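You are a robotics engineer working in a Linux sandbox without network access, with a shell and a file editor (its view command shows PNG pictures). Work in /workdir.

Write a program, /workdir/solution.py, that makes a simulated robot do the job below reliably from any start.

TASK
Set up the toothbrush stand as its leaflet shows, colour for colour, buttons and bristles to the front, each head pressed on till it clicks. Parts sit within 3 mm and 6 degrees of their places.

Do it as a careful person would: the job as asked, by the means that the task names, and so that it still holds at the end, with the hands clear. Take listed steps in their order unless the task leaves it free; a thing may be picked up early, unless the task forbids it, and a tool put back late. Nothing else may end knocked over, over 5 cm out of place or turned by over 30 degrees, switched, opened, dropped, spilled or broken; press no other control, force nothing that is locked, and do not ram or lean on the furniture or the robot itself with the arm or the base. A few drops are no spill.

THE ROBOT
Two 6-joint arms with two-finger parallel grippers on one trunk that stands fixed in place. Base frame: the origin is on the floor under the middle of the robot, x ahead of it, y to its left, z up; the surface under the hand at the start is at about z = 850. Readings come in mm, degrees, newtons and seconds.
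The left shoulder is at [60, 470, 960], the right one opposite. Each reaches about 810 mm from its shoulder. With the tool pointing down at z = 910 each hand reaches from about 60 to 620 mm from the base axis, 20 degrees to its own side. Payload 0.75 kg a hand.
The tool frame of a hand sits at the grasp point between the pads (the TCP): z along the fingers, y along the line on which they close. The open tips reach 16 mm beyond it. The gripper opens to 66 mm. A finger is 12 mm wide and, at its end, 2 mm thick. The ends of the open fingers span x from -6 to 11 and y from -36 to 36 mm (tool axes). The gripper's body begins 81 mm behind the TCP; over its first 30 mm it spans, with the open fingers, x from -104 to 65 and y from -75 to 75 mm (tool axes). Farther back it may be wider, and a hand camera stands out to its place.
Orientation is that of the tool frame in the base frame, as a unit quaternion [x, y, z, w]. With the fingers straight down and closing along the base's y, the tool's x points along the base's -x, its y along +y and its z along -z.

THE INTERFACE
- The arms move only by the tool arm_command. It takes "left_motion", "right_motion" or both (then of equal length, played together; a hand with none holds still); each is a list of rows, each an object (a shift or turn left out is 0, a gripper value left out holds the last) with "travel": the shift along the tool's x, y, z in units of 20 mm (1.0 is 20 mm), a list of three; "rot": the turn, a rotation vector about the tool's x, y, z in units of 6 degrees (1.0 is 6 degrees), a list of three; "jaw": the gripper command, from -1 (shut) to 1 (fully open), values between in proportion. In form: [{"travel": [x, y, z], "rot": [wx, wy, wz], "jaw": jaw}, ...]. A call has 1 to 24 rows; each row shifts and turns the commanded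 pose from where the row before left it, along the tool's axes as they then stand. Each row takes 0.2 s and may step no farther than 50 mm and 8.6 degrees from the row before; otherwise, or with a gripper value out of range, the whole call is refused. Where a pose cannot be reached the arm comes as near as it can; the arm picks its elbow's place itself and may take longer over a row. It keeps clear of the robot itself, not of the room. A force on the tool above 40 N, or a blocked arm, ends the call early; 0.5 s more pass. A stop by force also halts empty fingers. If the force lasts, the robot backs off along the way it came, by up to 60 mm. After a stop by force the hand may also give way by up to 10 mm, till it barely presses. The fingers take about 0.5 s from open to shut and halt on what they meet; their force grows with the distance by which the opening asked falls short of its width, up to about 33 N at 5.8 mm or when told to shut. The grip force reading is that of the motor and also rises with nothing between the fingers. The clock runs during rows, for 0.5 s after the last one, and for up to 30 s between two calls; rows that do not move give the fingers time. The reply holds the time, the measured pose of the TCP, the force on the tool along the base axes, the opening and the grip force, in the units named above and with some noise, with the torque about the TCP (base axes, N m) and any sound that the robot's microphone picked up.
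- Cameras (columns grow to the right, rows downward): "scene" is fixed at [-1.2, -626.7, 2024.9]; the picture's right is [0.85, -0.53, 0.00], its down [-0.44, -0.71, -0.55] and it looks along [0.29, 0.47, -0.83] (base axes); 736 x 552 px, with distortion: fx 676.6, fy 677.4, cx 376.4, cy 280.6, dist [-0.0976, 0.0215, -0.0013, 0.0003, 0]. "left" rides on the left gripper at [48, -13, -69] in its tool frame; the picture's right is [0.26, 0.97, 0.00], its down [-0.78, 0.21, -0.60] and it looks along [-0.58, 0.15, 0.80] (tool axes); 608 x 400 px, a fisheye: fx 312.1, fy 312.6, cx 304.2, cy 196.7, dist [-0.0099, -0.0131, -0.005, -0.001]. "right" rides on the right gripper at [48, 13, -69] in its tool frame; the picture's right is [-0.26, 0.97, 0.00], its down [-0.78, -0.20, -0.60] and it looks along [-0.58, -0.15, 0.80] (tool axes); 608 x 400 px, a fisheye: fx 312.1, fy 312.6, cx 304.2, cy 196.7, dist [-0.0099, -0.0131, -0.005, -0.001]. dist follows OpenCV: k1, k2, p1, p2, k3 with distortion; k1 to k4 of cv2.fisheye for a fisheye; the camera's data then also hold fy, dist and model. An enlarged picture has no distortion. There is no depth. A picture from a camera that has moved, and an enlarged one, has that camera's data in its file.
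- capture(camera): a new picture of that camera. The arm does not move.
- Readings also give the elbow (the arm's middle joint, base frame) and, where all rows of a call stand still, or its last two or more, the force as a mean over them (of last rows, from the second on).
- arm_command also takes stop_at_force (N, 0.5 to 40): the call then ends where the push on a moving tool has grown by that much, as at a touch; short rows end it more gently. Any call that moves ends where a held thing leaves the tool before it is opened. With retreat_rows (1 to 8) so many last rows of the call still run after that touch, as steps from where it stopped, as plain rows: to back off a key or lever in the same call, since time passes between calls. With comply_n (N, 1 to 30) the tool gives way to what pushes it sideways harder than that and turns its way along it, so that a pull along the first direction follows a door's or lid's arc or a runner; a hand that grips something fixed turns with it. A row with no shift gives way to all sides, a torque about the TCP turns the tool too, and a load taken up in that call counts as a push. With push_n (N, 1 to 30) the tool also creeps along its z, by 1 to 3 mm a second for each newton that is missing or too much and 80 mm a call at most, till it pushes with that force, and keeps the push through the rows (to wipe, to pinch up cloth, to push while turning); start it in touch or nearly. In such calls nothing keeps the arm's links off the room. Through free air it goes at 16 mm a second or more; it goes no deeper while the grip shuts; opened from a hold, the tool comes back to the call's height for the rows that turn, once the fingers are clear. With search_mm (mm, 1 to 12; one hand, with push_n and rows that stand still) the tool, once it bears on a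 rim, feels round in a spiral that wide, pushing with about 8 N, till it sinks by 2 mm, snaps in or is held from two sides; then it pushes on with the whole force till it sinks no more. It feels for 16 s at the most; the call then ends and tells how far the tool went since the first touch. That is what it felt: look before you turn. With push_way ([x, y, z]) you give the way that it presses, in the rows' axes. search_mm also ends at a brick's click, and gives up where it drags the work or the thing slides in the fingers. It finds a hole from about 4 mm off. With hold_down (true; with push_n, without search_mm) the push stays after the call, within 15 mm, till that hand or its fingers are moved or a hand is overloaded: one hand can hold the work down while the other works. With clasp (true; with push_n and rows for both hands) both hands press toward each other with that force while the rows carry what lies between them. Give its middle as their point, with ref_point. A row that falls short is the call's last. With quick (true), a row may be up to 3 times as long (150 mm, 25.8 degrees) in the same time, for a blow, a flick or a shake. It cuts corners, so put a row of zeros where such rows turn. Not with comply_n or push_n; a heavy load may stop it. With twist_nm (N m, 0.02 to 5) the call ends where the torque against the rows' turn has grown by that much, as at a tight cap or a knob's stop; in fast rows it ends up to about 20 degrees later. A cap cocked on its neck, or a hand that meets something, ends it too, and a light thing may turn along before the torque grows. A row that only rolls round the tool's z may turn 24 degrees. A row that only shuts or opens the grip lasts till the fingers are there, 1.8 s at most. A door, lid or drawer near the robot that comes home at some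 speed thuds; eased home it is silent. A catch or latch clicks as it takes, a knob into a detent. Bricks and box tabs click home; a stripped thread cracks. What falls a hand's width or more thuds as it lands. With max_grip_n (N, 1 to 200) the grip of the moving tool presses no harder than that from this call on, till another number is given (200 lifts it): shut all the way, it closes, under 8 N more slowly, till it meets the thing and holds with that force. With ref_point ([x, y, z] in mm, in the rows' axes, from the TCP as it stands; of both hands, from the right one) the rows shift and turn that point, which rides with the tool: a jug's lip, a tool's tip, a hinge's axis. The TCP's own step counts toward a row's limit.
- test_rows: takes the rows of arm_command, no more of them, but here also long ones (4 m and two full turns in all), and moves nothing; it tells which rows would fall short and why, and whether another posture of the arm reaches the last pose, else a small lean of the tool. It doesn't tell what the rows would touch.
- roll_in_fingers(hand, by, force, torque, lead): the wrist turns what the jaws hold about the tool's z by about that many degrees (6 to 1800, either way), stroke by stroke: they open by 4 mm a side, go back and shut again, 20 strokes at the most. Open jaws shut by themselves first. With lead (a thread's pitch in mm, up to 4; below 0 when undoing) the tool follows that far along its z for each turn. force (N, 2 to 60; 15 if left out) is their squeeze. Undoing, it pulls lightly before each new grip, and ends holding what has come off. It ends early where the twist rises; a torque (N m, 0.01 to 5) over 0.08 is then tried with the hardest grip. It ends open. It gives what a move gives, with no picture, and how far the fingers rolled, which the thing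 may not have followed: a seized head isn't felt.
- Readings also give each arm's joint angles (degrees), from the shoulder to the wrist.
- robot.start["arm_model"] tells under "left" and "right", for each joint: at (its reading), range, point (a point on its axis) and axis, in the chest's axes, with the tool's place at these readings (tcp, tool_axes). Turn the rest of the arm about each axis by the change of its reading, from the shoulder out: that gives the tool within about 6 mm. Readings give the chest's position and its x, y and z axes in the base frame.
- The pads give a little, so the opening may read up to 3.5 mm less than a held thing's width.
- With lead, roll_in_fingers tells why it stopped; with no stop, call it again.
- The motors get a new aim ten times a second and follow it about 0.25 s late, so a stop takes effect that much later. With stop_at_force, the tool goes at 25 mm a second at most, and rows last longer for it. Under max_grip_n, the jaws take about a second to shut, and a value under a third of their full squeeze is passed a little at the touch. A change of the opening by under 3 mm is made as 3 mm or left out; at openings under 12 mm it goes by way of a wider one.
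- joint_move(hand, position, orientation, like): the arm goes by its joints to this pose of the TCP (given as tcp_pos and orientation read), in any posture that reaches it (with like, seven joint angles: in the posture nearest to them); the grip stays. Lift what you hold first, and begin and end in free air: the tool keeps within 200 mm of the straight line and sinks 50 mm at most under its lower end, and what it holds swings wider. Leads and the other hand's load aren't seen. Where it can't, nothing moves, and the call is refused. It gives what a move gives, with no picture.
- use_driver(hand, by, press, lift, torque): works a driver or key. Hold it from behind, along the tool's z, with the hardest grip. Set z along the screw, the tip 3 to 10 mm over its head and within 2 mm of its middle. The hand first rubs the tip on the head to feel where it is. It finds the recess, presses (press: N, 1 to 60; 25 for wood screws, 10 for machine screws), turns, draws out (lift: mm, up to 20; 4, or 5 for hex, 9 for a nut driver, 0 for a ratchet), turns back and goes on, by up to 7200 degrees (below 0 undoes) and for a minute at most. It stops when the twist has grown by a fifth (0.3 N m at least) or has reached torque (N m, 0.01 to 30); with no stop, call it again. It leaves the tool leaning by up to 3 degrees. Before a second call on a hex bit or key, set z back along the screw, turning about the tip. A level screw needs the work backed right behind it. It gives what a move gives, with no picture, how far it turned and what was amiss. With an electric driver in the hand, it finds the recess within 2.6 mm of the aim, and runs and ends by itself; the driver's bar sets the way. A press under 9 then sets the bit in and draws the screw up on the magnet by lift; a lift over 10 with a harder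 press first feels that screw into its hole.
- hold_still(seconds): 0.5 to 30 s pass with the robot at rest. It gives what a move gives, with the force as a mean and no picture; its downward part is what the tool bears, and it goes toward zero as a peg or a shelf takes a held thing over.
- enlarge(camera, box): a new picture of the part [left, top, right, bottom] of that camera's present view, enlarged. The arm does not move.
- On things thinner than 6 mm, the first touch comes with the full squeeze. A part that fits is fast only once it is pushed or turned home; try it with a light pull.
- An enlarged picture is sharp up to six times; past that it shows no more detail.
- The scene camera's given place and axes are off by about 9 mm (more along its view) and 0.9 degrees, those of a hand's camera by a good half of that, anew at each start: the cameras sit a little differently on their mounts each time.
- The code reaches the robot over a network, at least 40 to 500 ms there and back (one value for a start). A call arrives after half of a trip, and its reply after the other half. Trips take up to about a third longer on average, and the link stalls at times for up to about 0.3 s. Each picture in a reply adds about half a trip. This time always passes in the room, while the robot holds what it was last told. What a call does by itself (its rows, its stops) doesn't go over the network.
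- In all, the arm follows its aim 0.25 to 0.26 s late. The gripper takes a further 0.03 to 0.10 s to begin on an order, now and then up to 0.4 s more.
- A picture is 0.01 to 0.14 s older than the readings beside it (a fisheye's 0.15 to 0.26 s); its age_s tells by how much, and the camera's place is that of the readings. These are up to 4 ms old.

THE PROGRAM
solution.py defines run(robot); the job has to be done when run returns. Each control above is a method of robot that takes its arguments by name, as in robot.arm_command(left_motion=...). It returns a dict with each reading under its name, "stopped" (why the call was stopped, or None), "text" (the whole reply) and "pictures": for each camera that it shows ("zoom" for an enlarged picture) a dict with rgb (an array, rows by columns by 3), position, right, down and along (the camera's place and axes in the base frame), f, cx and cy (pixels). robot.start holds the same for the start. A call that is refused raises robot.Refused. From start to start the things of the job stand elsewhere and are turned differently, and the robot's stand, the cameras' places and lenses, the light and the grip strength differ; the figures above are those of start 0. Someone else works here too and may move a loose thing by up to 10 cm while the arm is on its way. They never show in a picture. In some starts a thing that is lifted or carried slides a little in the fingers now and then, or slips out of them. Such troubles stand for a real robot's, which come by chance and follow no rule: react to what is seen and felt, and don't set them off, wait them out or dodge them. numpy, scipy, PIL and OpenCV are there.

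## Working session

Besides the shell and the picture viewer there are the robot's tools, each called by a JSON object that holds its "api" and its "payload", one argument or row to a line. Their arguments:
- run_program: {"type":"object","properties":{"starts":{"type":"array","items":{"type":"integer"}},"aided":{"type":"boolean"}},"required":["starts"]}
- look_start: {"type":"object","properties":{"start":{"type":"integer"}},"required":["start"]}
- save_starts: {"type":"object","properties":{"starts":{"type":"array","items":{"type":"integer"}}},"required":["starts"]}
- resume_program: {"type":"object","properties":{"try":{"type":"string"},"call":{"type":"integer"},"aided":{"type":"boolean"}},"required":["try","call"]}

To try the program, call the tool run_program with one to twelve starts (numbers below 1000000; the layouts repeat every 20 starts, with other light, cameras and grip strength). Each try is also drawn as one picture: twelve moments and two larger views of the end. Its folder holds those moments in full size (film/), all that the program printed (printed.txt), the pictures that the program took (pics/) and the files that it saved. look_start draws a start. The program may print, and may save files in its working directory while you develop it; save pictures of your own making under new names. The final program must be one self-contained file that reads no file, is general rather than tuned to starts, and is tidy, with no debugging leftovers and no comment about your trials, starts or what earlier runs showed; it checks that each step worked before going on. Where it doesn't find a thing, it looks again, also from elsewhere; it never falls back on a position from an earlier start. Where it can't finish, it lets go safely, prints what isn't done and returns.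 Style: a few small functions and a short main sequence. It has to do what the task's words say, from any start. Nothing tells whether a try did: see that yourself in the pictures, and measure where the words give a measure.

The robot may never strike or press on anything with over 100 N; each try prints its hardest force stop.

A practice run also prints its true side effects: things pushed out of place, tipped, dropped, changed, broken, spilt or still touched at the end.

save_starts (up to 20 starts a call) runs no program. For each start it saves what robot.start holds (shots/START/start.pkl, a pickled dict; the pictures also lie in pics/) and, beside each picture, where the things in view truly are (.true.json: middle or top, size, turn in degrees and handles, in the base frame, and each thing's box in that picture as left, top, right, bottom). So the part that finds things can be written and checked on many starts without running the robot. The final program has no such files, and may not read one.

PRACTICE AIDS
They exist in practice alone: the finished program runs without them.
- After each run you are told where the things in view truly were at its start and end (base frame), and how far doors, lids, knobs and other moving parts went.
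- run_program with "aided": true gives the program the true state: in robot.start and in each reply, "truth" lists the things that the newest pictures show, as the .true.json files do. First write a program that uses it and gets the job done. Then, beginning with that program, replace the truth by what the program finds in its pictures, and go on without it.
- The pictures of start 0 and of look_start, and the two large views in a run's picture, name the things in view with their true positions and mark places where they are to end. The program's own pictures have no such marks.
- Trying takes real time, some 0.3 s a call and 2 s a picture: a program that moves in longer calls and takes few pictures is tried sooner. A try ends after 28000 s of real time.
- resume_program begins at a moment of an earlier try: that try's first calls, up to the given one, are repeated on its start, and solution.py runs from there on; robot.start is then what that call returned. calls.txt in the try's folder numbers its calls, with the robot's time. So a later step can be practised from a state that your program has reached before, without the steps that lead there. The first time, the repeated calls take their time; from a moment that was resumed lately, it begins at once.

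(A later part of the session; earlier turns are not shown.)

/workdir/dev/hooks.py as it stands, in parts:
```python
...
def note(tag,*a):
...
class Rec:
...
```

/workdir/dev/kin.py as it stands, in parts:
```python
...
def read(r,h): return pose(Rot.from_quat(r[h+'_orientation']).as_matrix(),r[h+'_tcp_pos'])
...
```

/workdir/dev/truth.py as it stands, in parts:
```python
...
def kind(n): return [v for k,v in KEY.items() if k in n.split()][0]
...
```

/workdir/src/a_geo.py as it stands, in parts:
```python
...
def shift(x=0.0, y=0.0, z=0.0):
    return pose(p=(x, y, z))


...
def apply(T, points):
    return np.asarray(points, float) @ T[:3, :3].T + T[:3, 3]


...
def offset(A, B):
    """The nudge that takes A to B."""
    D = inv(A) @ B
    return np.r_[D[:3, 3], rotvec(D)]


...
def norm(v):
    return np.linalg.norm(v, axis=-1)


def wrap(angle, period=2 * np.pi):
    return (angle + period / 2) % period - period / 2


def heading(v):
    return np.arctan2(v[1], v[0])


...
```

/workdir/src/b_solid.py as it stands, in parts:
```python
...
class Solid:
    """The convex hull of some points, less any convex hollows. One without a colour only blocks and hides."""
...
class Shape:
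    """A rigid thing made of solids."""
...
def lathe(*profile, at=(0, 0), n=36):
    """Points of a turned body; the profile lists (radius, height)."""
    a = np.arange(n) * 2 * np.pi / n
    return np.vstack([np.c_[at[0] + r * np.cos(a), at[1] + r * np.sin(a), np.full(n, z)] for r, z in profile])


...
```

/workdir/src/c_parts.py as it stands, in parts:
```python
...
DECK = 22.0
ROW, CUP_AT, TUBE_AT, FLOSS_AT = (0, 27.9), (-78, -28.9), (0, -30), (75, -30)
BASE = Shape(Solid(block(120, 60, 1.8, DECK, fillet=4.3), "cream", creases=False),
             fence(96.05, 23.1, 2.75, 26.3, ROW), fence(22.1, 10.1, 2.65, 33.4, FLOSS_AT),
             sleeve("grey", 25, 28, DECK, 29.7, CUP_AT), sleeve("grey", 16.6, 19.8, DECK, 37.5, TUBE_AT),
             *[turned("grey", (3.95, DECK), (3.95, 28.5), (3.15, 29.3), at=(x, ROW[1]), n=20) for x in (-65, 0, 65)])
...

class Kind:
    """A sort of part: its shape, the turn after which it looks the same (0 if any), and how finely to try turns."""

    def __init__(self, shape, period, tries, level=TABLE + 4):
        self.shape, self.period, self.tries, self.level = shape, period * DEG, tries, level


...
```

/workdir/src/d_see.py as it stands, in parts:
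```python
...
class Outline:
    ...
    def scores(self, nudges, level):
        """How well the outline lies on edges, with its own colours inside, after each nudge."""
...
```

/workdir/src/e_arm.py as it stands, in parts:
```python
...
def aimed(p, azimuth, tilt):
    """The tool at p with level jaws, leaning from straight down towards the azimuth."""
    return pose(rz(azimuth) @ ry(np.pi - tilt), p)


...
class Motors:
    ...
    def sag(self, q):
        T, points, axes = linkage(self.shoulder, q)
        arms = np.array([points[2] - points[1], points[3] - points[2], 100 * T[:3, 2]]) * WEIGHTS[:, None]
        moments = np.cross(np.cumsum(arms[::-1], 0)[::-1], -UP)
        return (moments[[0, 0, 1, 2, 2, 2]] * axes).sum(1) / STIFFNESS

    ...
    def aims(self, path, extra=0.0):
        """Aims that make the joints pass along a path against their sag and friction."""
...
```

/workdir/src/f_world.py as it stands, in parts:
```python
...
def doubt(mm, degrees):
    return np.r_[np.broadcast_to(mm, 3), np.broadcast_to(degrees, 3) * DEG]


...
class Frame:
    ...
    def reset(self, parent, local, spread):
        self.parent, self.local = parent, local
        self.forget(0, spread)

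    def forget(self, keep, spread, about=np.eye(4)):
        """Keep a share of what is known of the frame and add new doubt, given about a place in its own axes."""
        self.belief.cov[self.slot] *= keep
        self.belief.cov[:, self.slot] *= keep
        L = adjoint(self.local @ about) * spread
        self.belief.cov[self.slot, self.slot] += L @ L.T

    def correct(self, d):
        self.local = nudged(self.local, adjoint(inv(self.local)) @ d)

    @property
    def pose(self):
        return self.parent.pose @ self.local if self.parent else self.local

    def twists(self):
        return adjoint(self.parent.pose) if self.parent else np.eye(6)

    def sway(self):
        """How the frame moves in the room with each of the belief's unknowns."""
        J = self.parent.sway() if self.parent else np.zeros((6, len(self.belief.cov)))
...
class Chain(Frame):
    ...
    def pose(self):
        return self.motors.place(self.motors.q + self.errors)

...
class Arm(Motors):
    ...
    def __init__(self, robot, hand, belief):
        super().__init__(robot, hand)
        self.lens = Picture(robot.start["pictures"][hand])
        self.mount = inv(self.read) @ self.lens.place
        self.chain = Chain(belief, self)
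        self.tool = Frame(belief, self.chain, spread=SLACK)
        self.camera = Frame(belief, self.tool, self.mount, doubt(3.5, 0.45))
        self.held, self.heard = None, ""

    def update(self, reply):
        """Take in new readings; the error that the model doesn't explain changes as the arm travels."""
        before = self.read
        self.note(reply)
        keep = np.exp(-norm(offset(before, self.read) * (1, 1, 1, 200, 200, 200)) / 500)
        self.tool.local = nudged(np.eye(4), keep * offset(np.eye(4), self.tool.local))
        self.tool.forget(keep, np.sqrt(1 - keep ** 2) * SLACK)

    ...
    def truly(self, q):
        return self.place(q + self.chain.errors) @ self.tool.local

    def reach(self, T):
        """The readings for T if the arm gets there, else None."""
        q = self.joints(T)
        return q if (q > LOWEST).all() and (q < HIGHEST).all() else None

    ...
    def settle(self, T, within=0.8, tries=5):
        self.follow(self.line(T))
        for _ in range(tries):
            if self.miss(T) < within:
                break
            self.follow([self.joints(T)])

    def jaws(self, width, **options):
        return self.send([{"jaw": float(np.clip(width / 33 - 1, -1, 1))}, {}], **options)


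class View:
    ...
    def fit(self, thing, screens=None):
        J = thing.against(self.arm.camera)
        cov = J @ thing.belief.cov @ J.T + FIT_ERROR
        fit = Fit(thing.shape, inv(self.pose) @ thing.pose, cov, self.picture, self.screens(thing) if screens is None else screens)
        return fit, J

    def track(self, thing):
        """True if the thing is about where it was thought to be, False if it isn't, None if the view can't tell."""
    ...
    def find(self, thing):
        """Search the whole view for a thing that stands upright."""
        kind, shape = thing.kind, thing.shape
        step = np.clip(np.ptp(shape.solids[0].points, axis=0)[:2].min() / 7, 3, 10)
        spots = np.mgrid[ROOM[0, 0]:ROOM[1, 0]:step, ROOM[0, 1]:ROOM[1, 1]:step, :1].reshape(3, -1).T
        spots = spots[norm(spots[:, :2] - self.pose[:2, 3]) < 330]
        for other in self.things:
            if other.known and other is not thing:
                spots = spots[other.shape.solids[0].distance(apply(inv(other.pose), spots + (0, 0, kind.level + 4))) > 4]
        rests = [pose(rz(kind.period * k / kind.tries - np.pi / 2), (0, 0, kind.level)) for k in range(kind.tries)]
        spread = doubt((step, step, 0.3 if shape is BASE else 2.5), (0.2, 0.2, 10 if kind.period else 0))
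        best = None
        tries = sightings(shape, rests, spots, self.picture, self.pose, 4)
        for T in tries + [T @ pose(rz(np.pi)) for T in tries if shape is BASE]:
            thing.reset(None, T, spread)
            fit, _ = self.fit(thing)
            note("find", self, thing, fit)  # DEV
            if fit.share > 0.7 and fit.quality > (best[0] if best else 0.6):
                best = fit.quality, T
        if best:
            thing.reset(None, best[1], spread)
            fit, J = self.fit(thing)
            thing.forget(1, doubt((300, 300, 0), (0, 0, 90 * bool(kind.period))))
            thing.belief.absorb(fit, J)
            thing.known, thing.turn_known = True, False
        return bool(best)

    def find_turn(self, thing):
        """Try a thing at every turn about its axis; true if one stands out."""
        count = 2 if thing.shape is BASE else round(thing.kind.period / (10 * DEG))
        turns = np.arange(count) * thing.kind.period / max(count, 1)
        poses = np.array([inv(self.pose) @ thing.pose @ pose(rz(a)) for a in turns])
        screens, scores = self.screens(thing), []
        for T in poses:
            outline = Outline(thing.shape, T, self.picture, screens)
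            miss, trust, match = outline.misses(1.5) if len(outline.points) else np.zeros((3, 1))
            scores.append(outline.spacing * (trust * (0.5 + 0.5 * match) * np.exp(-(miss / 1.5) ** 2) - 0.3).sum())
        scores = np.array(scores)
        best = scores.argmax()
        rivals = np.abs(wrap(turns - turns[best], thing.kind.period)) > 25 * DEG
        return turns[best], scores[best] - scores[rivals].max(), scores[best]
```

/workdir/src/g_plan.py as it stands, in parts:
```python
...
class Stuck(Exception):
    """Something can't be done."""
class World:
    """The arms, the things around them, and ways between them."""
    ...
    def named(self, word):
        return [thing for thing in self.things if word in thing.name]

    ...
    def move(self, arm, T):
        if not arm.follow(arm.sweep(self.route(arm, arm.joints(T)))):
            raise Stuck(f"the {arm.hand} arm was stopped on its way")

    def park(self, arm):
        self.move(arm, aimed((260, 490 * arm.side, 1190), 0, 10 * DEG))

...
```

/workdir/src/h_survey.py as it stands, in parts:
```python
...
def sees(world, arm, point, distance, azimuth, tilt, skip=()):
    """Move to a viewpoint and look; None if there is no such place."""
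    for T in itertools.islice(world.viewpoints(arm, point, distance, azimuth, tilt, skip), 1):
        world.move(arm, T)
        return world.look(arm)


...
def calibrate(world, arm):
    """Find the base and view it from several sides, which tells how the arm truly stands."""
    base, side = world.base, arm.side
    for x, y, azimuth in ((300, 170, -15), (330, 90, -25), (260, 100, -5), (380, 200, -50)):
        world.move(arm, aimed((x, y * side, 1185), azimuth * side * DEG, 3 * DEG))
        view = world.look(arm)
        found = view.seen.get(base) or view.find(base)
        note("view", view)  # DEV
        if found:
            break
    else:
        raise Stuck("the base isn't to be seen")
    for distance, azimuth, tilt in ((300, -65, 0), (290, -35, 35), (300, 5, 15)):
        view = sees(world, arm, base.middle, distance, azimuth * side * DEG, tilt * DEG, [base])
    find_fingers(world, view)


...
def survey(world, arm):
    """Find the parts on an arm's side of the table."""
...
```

View /workdir/tmp/m1.png

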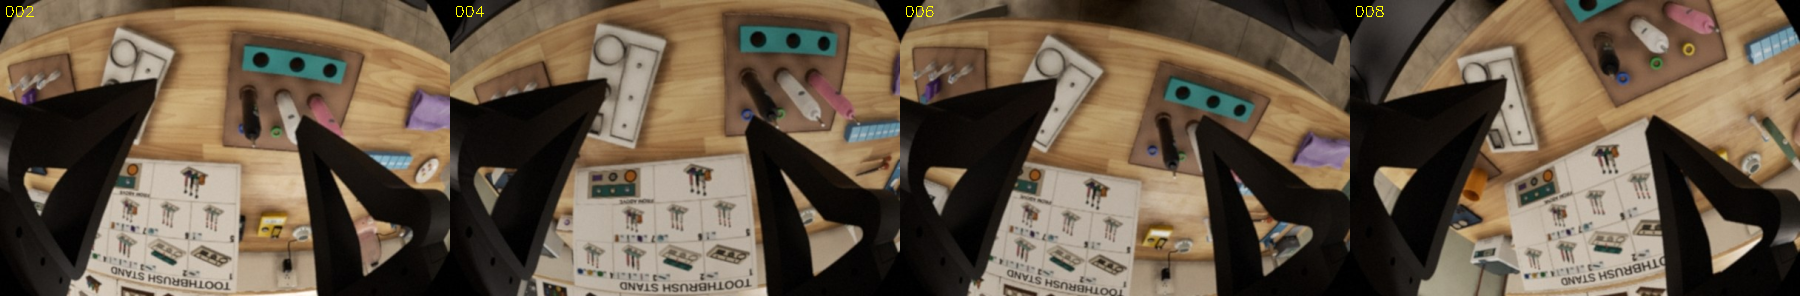

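```bash
cd /workdir
python3 - <<'E'
s=open('src/f_world.py').read()
s=s.replace("doubt(3.5, 0.45))","doubt((3.5, 3.5, 6), 0.45))")
s=s.replace("if fit.share > 0.7 and fit.quality > (best[0] if best else 0.6):","if fit.share > 0.55 and fit.quality > (best[0] if best else 0.57):")
s=s.replace('''    @property
    def middle(self):''','''    def loosen(self, mm, degrees):
        self.forget(1, doubt(mm, degrees), shift(*self.shape.middle))

    @property
    def middle(self):''')
s=s.replace('''        rivals = np.abs(wrap(turns - turns[best], thing.kind.period)) > 25 * DEG
        return turns[best], scores[best] - scores[rivals].max(), scores[best]
''','''        rivals = np.abs(wrap(turns - turns[best], thing.kind.period)) > 35 * DEG
        note("turn", thing.name, turns[best] / DEG, scores.round())  # DEV
        if scores[best] - scores[rivals].max() > 12:
            thing.local = thing.local @ pose(rz(turns[best]))
            thing.loosen(0.5, (0, 0, 7))
            thing.turn_known = bool(self.track(thing))
''')
s=s.replace('''        """Try a thing at every turn about its axis; true if one stands out."""
        count = 2 if thing.shape is BASE else round(thing.kind.period / (10 * DEG))
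        turns = np.arange(count) * thing.kind.period / max(count, 1)
''','''        """Try a thing at every turn about its axis, and take the one that stands out."""
        turns = np.arange(0, thing.kind.period - DEG, 10 * DEG)
''')
s=s.replace("thing.known, thing.turn_known = True, False","thing.known, thing.turn_known = True, kind.period < 6 or shape is BASE")
open('src/f_world.py','w').write(s)
s=open('src/h_survey.py').read()
a=s.index('    for x, y, azimuth in'); b=s.index('        found = view')
s=s[:a]+'''    for x, y, azimuth in ((420, 0, -35), (440, -70, -35), (400, 70, -20), (480, 0, -60), (370, -60, -10)):
        view = sees(world, arm, np.array([x, y * side, TABLE]), 370, azimuth * side * DEG, 10 * DEG, world.things)
'''+s[b:]
s+='''

def furnish(world):
    """Note what is fixed around the parts: the collars that hold the handles and the leaflet behind the base."""
    handles = [t.pose[:3, 3] for t in world.named("handle")]
    world.fixtures += [(COLLAR, shift(x, y, TABLE)) for x, y, _ in handles]
    left, right = min(y for _, y, _ in handles) - 52, max(t.pose[1, 3] for t in world.named("head")) + 25
    x = np.median([x for x, _, _ in handles])
    world.site = np.array([x - 30, (left + right) / 2, TABLE])
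    world.fixtures.append((LEAFLET, shift(max(x + 140, apply(world.base.pose, BASE.points)[:, 0].max()), world.site[1], TABLE)))
'''
open('src/h_survey.py','w').write(s)
s=open('src/c_parts.py').read()
s=s.replace('''

class Kind:''','''COLLAR = Shape(Solid(lathe((18, 0), (18, 21), n=12)))
LEAFLET = Shape(Solid([(x, y, z) for x, z in ((0, 0), (0, 10), (110, 330), (200, 330), (200, 0)) for y in (-240, 240)]))


class Kind:''')
open('src/c_parts.py','w').write(s)
E
cat > src/i_base.py <<'E'
from h_survey import *  # DEV

# ---------------------------------------------------------------- facing the base towards the robot

FACING = -85 * DEG
POCKETS = (CUP_AT, 24), (FLOSS_AT, 11)  # where a fingertip goes, and how far it has to lead to draw the base along


def hook_path(world, arm, tips):
    """The best path of shut fingertips through the given points, with the hand at one lean all the way."""
    obstacles, best = world.obstacles([world.base, *[t for t in world.things if t.placed]]), (0, None)
    for turn, tilt in itertools.product((0, -15, 15, -30, 30), (28, 36, 44)):
        azimuth = heading(world.site - arm.shoulder) + turn * DEG
        path = [arm.reach(aimed(p, azimuth, tilt * DEG) @ shift(-2, 0, -16)) for p in tips]
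        if all(q is not None for q in path):
            room = world.room(arm, path[::3], 0, obstacles).min()
            worth = min(room, 15) + 20 - 10 * max(map(strain, path)) - 0.2 * tilt - 0.05 * abs(turn)
            best = max(best, (worth * (room > 2), path), key=lambda b: b[0])
    if best[1] is None:
        raise Stuck("the base's pockets are out of reach")
    return best[1]


def together(world, paths):
    """Both arms follow paths of equal length."""
    arms = world.left, world.right
    rows = [arm.rows(arm.aims(path)) for arm, path in zip(arms, paths)]
    rows = [r + [{}] * (max(map(len, rows)) + 1 - len(r)) for r in rows]
    for first in range(0, len(rows[0]), 24):
        reply = world.robot.arm_command(left_motion=rows[0][first:first + 24], right_motion=rows[1][first:first + 24])
        for arm in arms:
            arm.update(reply)
            note("follow", arm, paths[arms.index(arm)][min(first + 23, len(paths[0]) - 1)], False)  # DEV
        if reply["stopped"]:
            for arm in arms:
                arm.aim = arm.q - arm.sag(arm.q)
            break


def swing_base(world, turn):
    """With a fingertip of each hand in a pocket, slide the base to its site and turn it there."""
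    base, arms = world.base, (world.left, world.right)
    start, yaw = base.pose[:3, 3], heading(base.pose[:, 0])
    poses = [pose(rz(yaw), p) for p in np.linspace(start, world.site, int(norm(world.site - start) / 7) + 2)]
    poses += [pose(rz(yaw + a), world.site) for a in np.linspace(0, turn, int(abs(turn) / (5 * DEG)) + 2)[1:]]
    paths = []
    for arm, (at, lead) in zip(arms, POCKETS[::1 if np.sin(yaw + turn / 2) < 0 else -1]):
        tips = np.array([apply(T, (*at, DECK + 3.5)) for T in poses])
        way = np.gradient(tips, axis=0)
        led = tips + lead * way / (norm(way)[:, None] + 2)
        tips = np.vstack([np.linspace(tips[0] + 35 * UP, tips[0], 5), np.linspace(tips[0], led[0], 4)[1:], led[1:],
                          np.linspace(led[-1], tips[-1], 4)[1:], np.linspace(tips[-1], tips[-1] + 60 * UP, 5)[1:]])
        paths.append(hook_path(world, arm, tips))
    for arm, path in zip(arms, paths):
        arm.jaws(0)
        world.move(arm, arm.truly(path[0]))
        arm.settle(arm.truly(path[1]), 1.2)
    together(world, [path[2:5] for path in paths])
    together(world, [path[5:] for path in paths])
    base.reset(None, poses[-1], doubt((10, 10, 0.3), (0.1, 0.1, 8)))
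    for arm in arms:
        world.park(arm)
        arm.jaws(66)


def see_base(world, arm):
    for azimuth in (-40, -10, -70):
        view = sees(world, arm, world.base.middle, 330, azimuth * arm.side * DEG, 15 * DEG, world.things)
        if view and (view.seen[world.base] or view.find(world.base)):
            return
    raise Stuck("the base isn't to be seen")


def face_base(world):
    """Turn the base to face the robot, so that both hands get at all its places."""
    for _ in range(5):
        base = world.base.pose
        turn = wrap(FACING - heading(base[:, 0]))
        note("base", base[:3, 3], world.site, turn / DEG)  # DEV
        if abs(turn) < 12 * DEG and norm(base[:3, 3] - world.site) < 22:
            return
        swing_base(world, turn if abs(turn) < 95 * DEG else turn - np.sign(turn) * 85 * DEG)
        see_base(world, world.left)
        world.park(world.left) if _ == 9 else None
E
sed -i '/if _ == 9/d' src/i_base.py
cat > solution.py <<'E'
import os; os.environ['OMP_NUM_THREADS']=os.environ['OPENBLAS_NUM_THREADS']='1'
import sys; sys.path[:0]=['/workdir/dev','/workdir/src']
import hooks
from i_base import *
def run(robot):
    robot=hooks.Rec(robot); w=World(robot)
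    w.park(w.left)
    for arm in (w.right,w.left):
        calibrate(w,arm); survey(w,arm)
        if arm is w.right: w.park(arm)
        note('cal',arm.chain.errors/DEG,offset(arm.mount,arm.camera.local)/doubt(1,1))
    print([t.name for t in w.things if not t.known])
    furnish(w); note('mark',w,'surveyed')
    face_base(w); note('mark',w,'faced')
E
```

```text
(no output)
```

{"api": "run_program", "payload": {
  "starts": [4,13]
}}

```text
start 4: the program ran to its end; ended at 357 s after 138 calls; force stops 0; side effects: none; picture: runs/017_start4/film.png
truly, at the start (base frame, mm): toothbrush stand base middle [444.0, -1.0, 869.0], turned 111.0 degrees; brush holder bar middle [360.0, 281.0, 864.0], turned -89.0 degrees; white toothbrush handle middle [434.0, 273.0, 937.0], turned -64.0 degrees; blue ring middle [512.0, 206.0, 865.0], turned -89.0 degrees; bristle cover middle [397.0, -409.0, 867.0], turned -27.0 degrees; black toothbrush handle middle [436.0, 205.0, 937.0], turned -119.0 degrees; yellow ring middle [509.0, 342.0, 865.0], turned -89.0 degrees; bristle cover middle [545.0, -213.0, 867.0], turned -149.0 degrees; pink toothbrush handle middle [433.0, 341.0, 937.0], turned -79.0 degrees; green ring middle [510.0, 274.0, 865.0], turned -89.0 degrees; bristle cover middle [457.0, -405.0, 867.0], turned -172.0 degrees; rinse cup middle [453.0, -223.0, 895.0], turned -54.0 degrees; mint toothpaste tube middle [568.0, -333.0, 917.0], turned -144.0 degrees; purple floss box middle [496.0, -360.0, 879.0], turned 26.0 degrees; sonic brush head middle [373.0, -231.0, 893.0], turned -107.0 degrees; sonic brush head middle [376.0, -292.0, 893.0], turned -72.0 degrees
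truly, at the end (base frame, mm): toothbrush stand base middle [404.0, -40.0, 869.0], turned -179.0 degrees; brush holder bar middle [360.0, 281.0, 864.0], turned -89.0 degrees; white toothbrush handle middle [434.0, 273.0, 937.0], turned -64.0 degrees; blue ring middle [512.0, 206.0, 865.0], turned -89.0 degrees; bristle cover middle [397.0, -409.0, 867.0], turned -27.0 degrees; black toothbrush handle middle [436.0, 205.0, 937.0], turned -119.0 degrees; yellow ring middle [509.0, 342.0, 865.0], turned -89.0 degrees; bristle cover middle [545.0, -213.0, 867.0], turned -149.0 degrees; pink toothbrush handle middle [433.0, 341.0, 937.0], turned -79.0 degrees; green ring middle [510.0, 274.0, 865.0], turned -89.0 degrees; bristle cover middle [457.0, -405.0, 867.0], turned -172.0 degrees; rinse cup middle [453.0, -223.0, 895.0], turned -54.0 degrees; mint toothpaste tube middle [568.0, -333.0, 917.0], turned -144.0 degrees; purple floss box middle [496.0, -360.0, 879.0], turned 26.0 degrees; sonic brush head middle [373.0, -231.0, 893.0], turned -107.0 degrees; sonic brush head middle [376.0, -292.0, 893.0], turned -72.0 degrees
[]

start 13: the program ran to its end; ended at 289 s after 118 calls; force stops 0; side effects: none; picture: runs/017_start13/film.png
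truly, at the start (base frame, mm): toothbrush stand base middle [429.0, -38.0, 869.0], turned -27.0 degrees; brush holder bar middle [364.0, 283.0, 864.0], turned -92.0 degrees; white toothbrush handle middle [437.0, 270.0, 937.0], turned -67.0 degrees; blue ring middle [510.0, 199.0, 865.0], turned -92.0 degrees; bristle cover middle [477.0, -228.0, 867.0], turned -97.0 degrees; black toothbrush handle middle [434.0, 202.0, 937.0], turned -122.0 degrees; yellow ring middle [516.0, 335.0, 865.0], turned -92.0 degrees; bristle cover middle [476.0, -291.0, 867.0], turned 134.0 degrees; pink toothbrush handle middle [440.0, 338.0, 937.0], turned -82.0 degrees; green ring middle [513.0, 267.0, 865.0], turned -92.0 degrees; bristle cover middle [458.0, -395.0, 867.0], turned -98.0 degrees; rinse cup middle [550.0, -250.0, 895.0], turned 174.0 degrees; mint toothpaste tube middle [527.0, -388.0, 917.0], turned -38.0 degrees; purple floss box middle [422.0, -340.0, 879.0], turned -21.0 degrees; sonic brush head middle [373.0, -222.0, 893.0], turned -113.0 degrees; sonic brush head middle [370.0, -283.0, 893.0], turned -78.0 degrees
truly, at the end (base frame, mm): toothbrush stand base middle [451.0, -28.0, 869.0], turned -64.0 degrees; brush holder bar middle [364.0, 283.0, 864.0], turned -92.0 degrees; white toothbrush handle middle [437.0, 270.0, 937.0], turned -67.0 degrees; blue ring middle [510.0, 199.0, 865.0], turned -92.0 degrees; bristle cover middle [477.0, -228.0, 867.0], turned -97.0 degrees; black toothbrush handle middle [434.0, 202.0, 937.0], turned -122.0 degrees; yellow ring middle [516.0, 335.0, 865.0], turned -92.0 degrees; bristle cover middle [476.0, -291.0, 867.0], turned 134.0 degrees; pink toothbrush handle middle [440.0, 338.0, 937.0], turned -82.0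 degrees; green ring middle [513.0, 267.0, 865.0], turned -92.0 degrees; bristle cover middle [458.0, -395.0, 867.0], turned -98.0 degrees; rinse cup middle [550.0, -250.0, 895.0], turned 174.0 degrees; mint toothpaste tube middle [527.0, -388.0, 917.0], turned -38.0 degrees; purple floss box middle [422.0, -340.0, 879.0], turned -21.0 degrees; sonic brush head middle [373.0, -222.0, 893.0], turned -113.0 degrees; sonic brush head middle [370.0, -283.0, 893.0], turned -78.0 degrees
[]
```

```bash
cd /workdir && sed -n '/MARK surveyed/,$p' runs/017_start4/log.txt | cut -c1-150 | grep -v "view" | sed -n 1,48p;  grep "] base" runs/017_start13/log.txt
```

```text
[32] MARK surveyed cpu 8
[32] base [447.3  -1.  849.9] [405.8 -27.  850. ] 164.14653934147586
[34]   go [442.  81. 925.] miss [ 2.5  2.5 -0.5] dq [ 0.28  0.11 -0.1   0.32  0.2  -0.21] F [0. 0. 2.] w 0.0 
[35]   go [442.  81. 917.] miss [-0.7  0.6 -1.9] dq [ 0.03  0.04  0.24 -0.13 -0.11  0.08] F [1. 0. 1.] w 0.0 
[36]   go [442.  81. 917.] miss [-0.8  0.4 -1.9] dq [ 0.01 -0.01  0.37 -0.09 -0.34 -0.  ] F [ 1.  0. -1.] w 0.0 
[37]   go [442.  81. 917.] miss [-0.5  0.8 -1.5] dq [ 0.01 -0.    0.27  0.09 -0.12  0.07] F [-1.  1. -1.] w 0.0 
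[38]   go [442.  81. 917.] miss [-0.7  0.4 -0.8] dq [-0.01  0.    0.09 -0.09  0.11 -0.17] F [-2.  2. -1.] w 0.0 
[41]   go [497. -73. 924.] miss [ 1.6 -1.8 -0.7] dq [-0.27  0.13 -0.13  0.1   0.17  0.09] F [ 0. -0.  0.] w 0.0 
[42]   go [497. -73. 915.] miss [ 2.2 -1.7 -1.1] dq [-0.25  0.22 -0.21 -0.06  0.08  0.14] F [-0.  0.  2.] w 0.0 
[43]   go [497. -73. 915.] miss [ 0.5 -0.7 -1.5] dq [-0.13  0.12  0.07  0.19 -0.1  -0.41] F [4. 3. 0.] w 0.0 
[44]   go [497. -73. 915.] miss [ 0.3 -0.6 -0.7] dq [-0.07  0.11 -0.12 -0.01  0.2  -0.11] F [ 0. -2. -2.] w 0.0 
[45]   go [442.  81. 890.] miss [ 0.7 -0.6  4.8] dq [-0.03 -0.46 -0.04  0.21 -0.02 -0.06] F [1. 1. 4.] w 0.0 contact
[45]   go [497. -73. 889.] miss [ 0.2 -0.2  0.8] dq [-0.04  0.04 -0.29 -0.01  0.45 -0.13] F [ 0. -0.  2.] w 0.0 contact
[46]   go [322.   3. 890.] miss [42.5 29.2  9.4] dq [ 4.94 -1.01  0.07  1.65  1.37  0.23] F [ 2. 21. 14.] w 0.0 contact
[46]   go [477.   3. 889.] miss [ 19.4 -23.6  -0.3] dq [-2.61 -0.38  0.48 -0.67  0.78  0.05] F [ -9. -17.   7.] w 0.0 contact
[47]   go [319.  -9. 950.] miss [-3.5 -2.3 -2. ] dq [-0.36  0.37 -0.34 -0.35  0.27  0.07] F [-1.  0. -4.] w 0.0 contact
[47]   go [473.   5. 949.] miss [ 0.6 -1.4 -3.8] dq [-0.09  0.05  0.59 -0.12 -0.44  0.2 ] F [ 1.  0. -2.] w 0.0 contact
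[49]   go [ 260.  489. 1189.] miss [-0.2 -0.7  4. ] dq [-0.46 -0.02 -0.77  0.27  0.27  0.05] F [ 1. -1.  1.] w 0.0 
[52]   go [ 254. -487. 1190.] miss [-1.4  1.3  1.7] dq [ 0.44 -0.39 -0.06 -0.11 -0.02  0.31] F [-1.  1. -2.] w 0.0 
[54]   go [ 336.   46. 1100.] miss [ 0.3  1.4 -0.1] dq [ 0.3  -0.34  0.55 -0.49 -0.31  0.24] F [-1.  4. -3.] w 66.1 
[55] base [416.9 -29.4 849.9] [405.8 -27.  850. ] 109.39765818771126
[57]   go [345.  22. 925.] miss [ 1.6 -0.5  3.2] dq [ 0.27 -0.09 -0.51 -0.7   0.36  0.5 ] F [-2.  3. -0.] w 0.0 
[58]   go [345.  22. 916.] miss [-0.1 -0.5 -0.2] dq [-0.11  0.08 -0.07  0.33  0.01 -0.33] F [ 1. -0.  2.] w 0.0 
[61]   go [495. -31. 924.] miss [ 1.1 -1.4 -0.6] dq [-0.13  0.01  0.08 -0.15 -0.03 -0.06] F [-0. -0. -0.] w 0.0 
[62]   go [495. -31. 915.] miss [ 0.2 -1.1 -1.1] dq [-0.16 -0.05  0.32  0.27 -0.21 -0.05] F [-0. -1.  1.] w 0.0 
[63]   go [495. -31. 915.] miss [ 0.6 -0.3 -0.8] dq [-0.1  -0.08  0.39  0.2  -0.57 -0.25] F [-1. -1.  0.] w 0.0 
[64]   go [345.  22. 890.] miss [-1.6 -1.   0.2] dq [-0.12 -0.08  0.1  -0.34 -0.19 -0.05] F [-0.  0.  4.] w 0.0 contact
[64]   go [495. -31. 889.] miss [-0.7  0.3  1.7] dq [-0.01  0.02 -0.45  0.25  0.76 -0.28] F [0. 0. 2.] w 0.0 contact
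[65]   go [320.  -7. 950.] miss [ 0.6  0.5 -3.6] dq [ 0.08  0.33  0.09  0.04 -0.1  -0.17] F [-1.  0. -3.] w 0.0 contact
[65]   go [473.   5. 949.] miss [-2.5  1.8 -2.3] dq [ 0.27  0.29 -0.19  0.01  0.26  0.18] F [ 0.  0. -2.] w 0.0 contact
[67]   go [ 260.  489. 1189.] miss [-0.4 -1.2  1.5] dq [-0.42 -0.02 -0.31  0.11  0.21 -0.05] F [-1.  0. -2.] w 0.0 
[70]   go [ 254. -487. 1190.] miss [-0.6  0.2  3.1] dq [ 0.22 -0.04 -0.61 -0.19  0.29 -0.16] F [-0. -1.  1.] w 0.0 
[72]   go [ 336.   47. 1100.] miss [-0.4  0.9  0.9] dq [ 0.17  0.02 -0.27 -0.39  0.48  0.09] F [-2.  4. -4.] w 65.8 
[73] base [417.2 -40.6 850. ] [405.8 -27.  850. ] 104.14610967434842
[75]   go [493. -21. 925.] miss [-1.2  1.   2. ] dq [-0.02 -0.47  0.46  0.01  0.09 -0.26] F [-5.  6. -0.] w 0.0 
[76]   go [493. -21. 916.] miss [-1.9  1.  -5.7] dq [ 0.01  0.17  0.58 -0.28 -0.04  0.48] F [-7.  8. -1.] w 0.0 
[77]   go [493. -21. 916.] miss [-0.  -0.5 -3. ] dq [ 0.04  0.26  0.09 -0.29 -0.29  0.35] F [ 2. -2. -1.] w 0.0 
[78]   go [493. -21. 916.] miss [ 0.1 -0.7 -1.3] dq [-0.01  0.06  0.2  -0.15 -0.43  0.16] F [ 0. -1. -3.] w 0.0 
[79]   go [493. -21. 916.] miss [ 0.8 -0.4 -0.9] dq [ 0.02  0.17 -0.11  0.02 -0.2  -0.05] F [ 4. -4. -1.] w 0.0 
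[80]   go [493. -21. 916.] miss [-0.2  1.9 -2.2] dq [-0.01 -0.1   0.49  0.41 -0.04 -0.26] F [ 3. -3. -2.] w 0.0 
[81]   go [493. -21. 916.] miss [0.6 0.3 2.9] dq [ 0.06 -0.16 -0.21  0.    0.21  0.02] F [-6.  7. -0.] w 0.0 
[84]   go [345. -10. 923.] miss [-1.4 -1.5 -0.3] dq [ 0.01 -0.25  0.41  0.15  0.01  0.24] F [-1.  0.  0.] w 0.0 
[85]   go [345. -10. 915.] miss [-0.3 -0.9 -1.2] dq [-0.04 -0.06  0.34  0.02 -0.24 -0.15] F [-0.  0.  2.] w 0.0 
[86]   go [345. -10. 915.] miss [-0.4 -1.4 -1.7] dq [-0.03  0.04  0.17 -0.05  0.16 -0.07] F [-2. -4. -1.] w 0.0 
[87]   go [345. -10. 915.] miss [-0.6  0.9  0.4] dq [-0.05  0.1  -0.32  0.64  0.33 -0.16] F [-1. -1. -2.] w 0.0 
[88]   go [493. -21. 890.] miss [ 0.  -1.1  4.3] dq [ 0.05 -0.25 -0.23 -0.47  0.12  0.62] F [-1. -0.  1.] w 0.0 contact
[88]   go [346. -10. 888.] miss [-0.3  2.   5.8] dq [ 0.04 -0.61  0.11  0.37 -0.47 -0.4 ] F [ 1. -0.  6.] w 0.0 contact
[89]   go [472.  19. 950.] miss [ 2.1 -0.4 -2. ] dq [ 0.15  0.54 -0.57 -0.09  0.13 -0.06] F [ 2. -1. -2.] w 0.0 contact
[28] base [427.2 -40.9 849.9] [404.7 -27.4 850. ] -57.98417420353664
[47] base [402.4 -54.5 850. ] [404.7 -27.4 850. ] -42.223972951210165
[64] base [410.7 -40.  850. ] [404.7 -27.4 850. ] -30.753015169016543
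[80] base [469.9 -22.5 850. ] [404.7 -27.4 850. ] -33.85295860736882
[101] base [456.8 -27.8 850.1] [404.7 -27.4 850. ] -30.292495256999064
```

View /workdir/runs/017_start4/film.png

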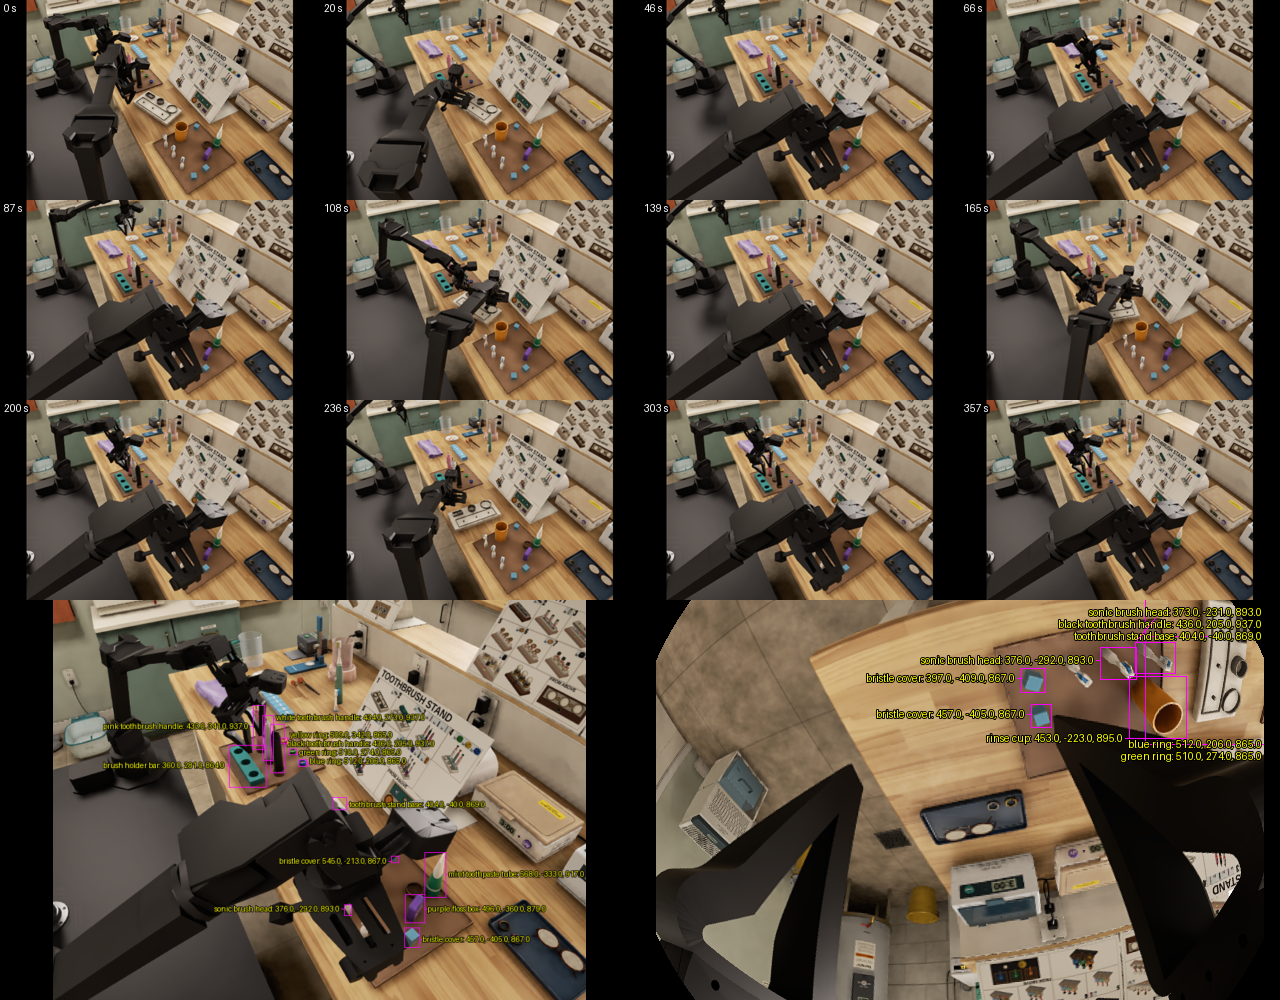

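```bash
cd /workdir; ls; wc -l src/*.py dev/*.py; cat solution.py
```

```text
dev
mont.py
pics
runs
shots
solution.py
src
start0
tmp
   89 src/a_geo.py
  119 src/b_solid.py
   74 src/c_parts.py
  225 src/d_see.py
   92 src/e_arm.py
  287 src/f_world.py
  127 src/g_plan.py
   64 src/h_survey.py
   83 src/i_base.py
   17 dev/data.py
   60 dev/hooks.py
   54 dev/kin.py
   28 dev/models.py
   17 dev/plot.py
   19 dev/rec.py
   53 dev/shapefit.py
   14 dev/truth.py
 1422 total
import os; os.environ['OMP_NUM_THREADS']=os.environ['OPENBLAS_NUM_THREADS']='1'
import sys; sys.path[:0]=['/workdir/dev','/workdir/src']
import hooks
from i_base import *
def run(robot):
    robot=hooks.Rec(robot); w=World(robot)
    w.park(w.left)
    for arm in (w.right,w.left):
        calibrate(w,arm); survey(w,arm)
        if arm is w.right: w.park(arm)
        note('cal',arm.chain.errors/DEG,offset(arm.mount,arm.camera.local)/doubt(1,1))
    print([t.name for t in w.things if not t.known])
    furnish(w); note('mark',w,'surveyed')
    face_base(w); note('mark',w,'faced')
```

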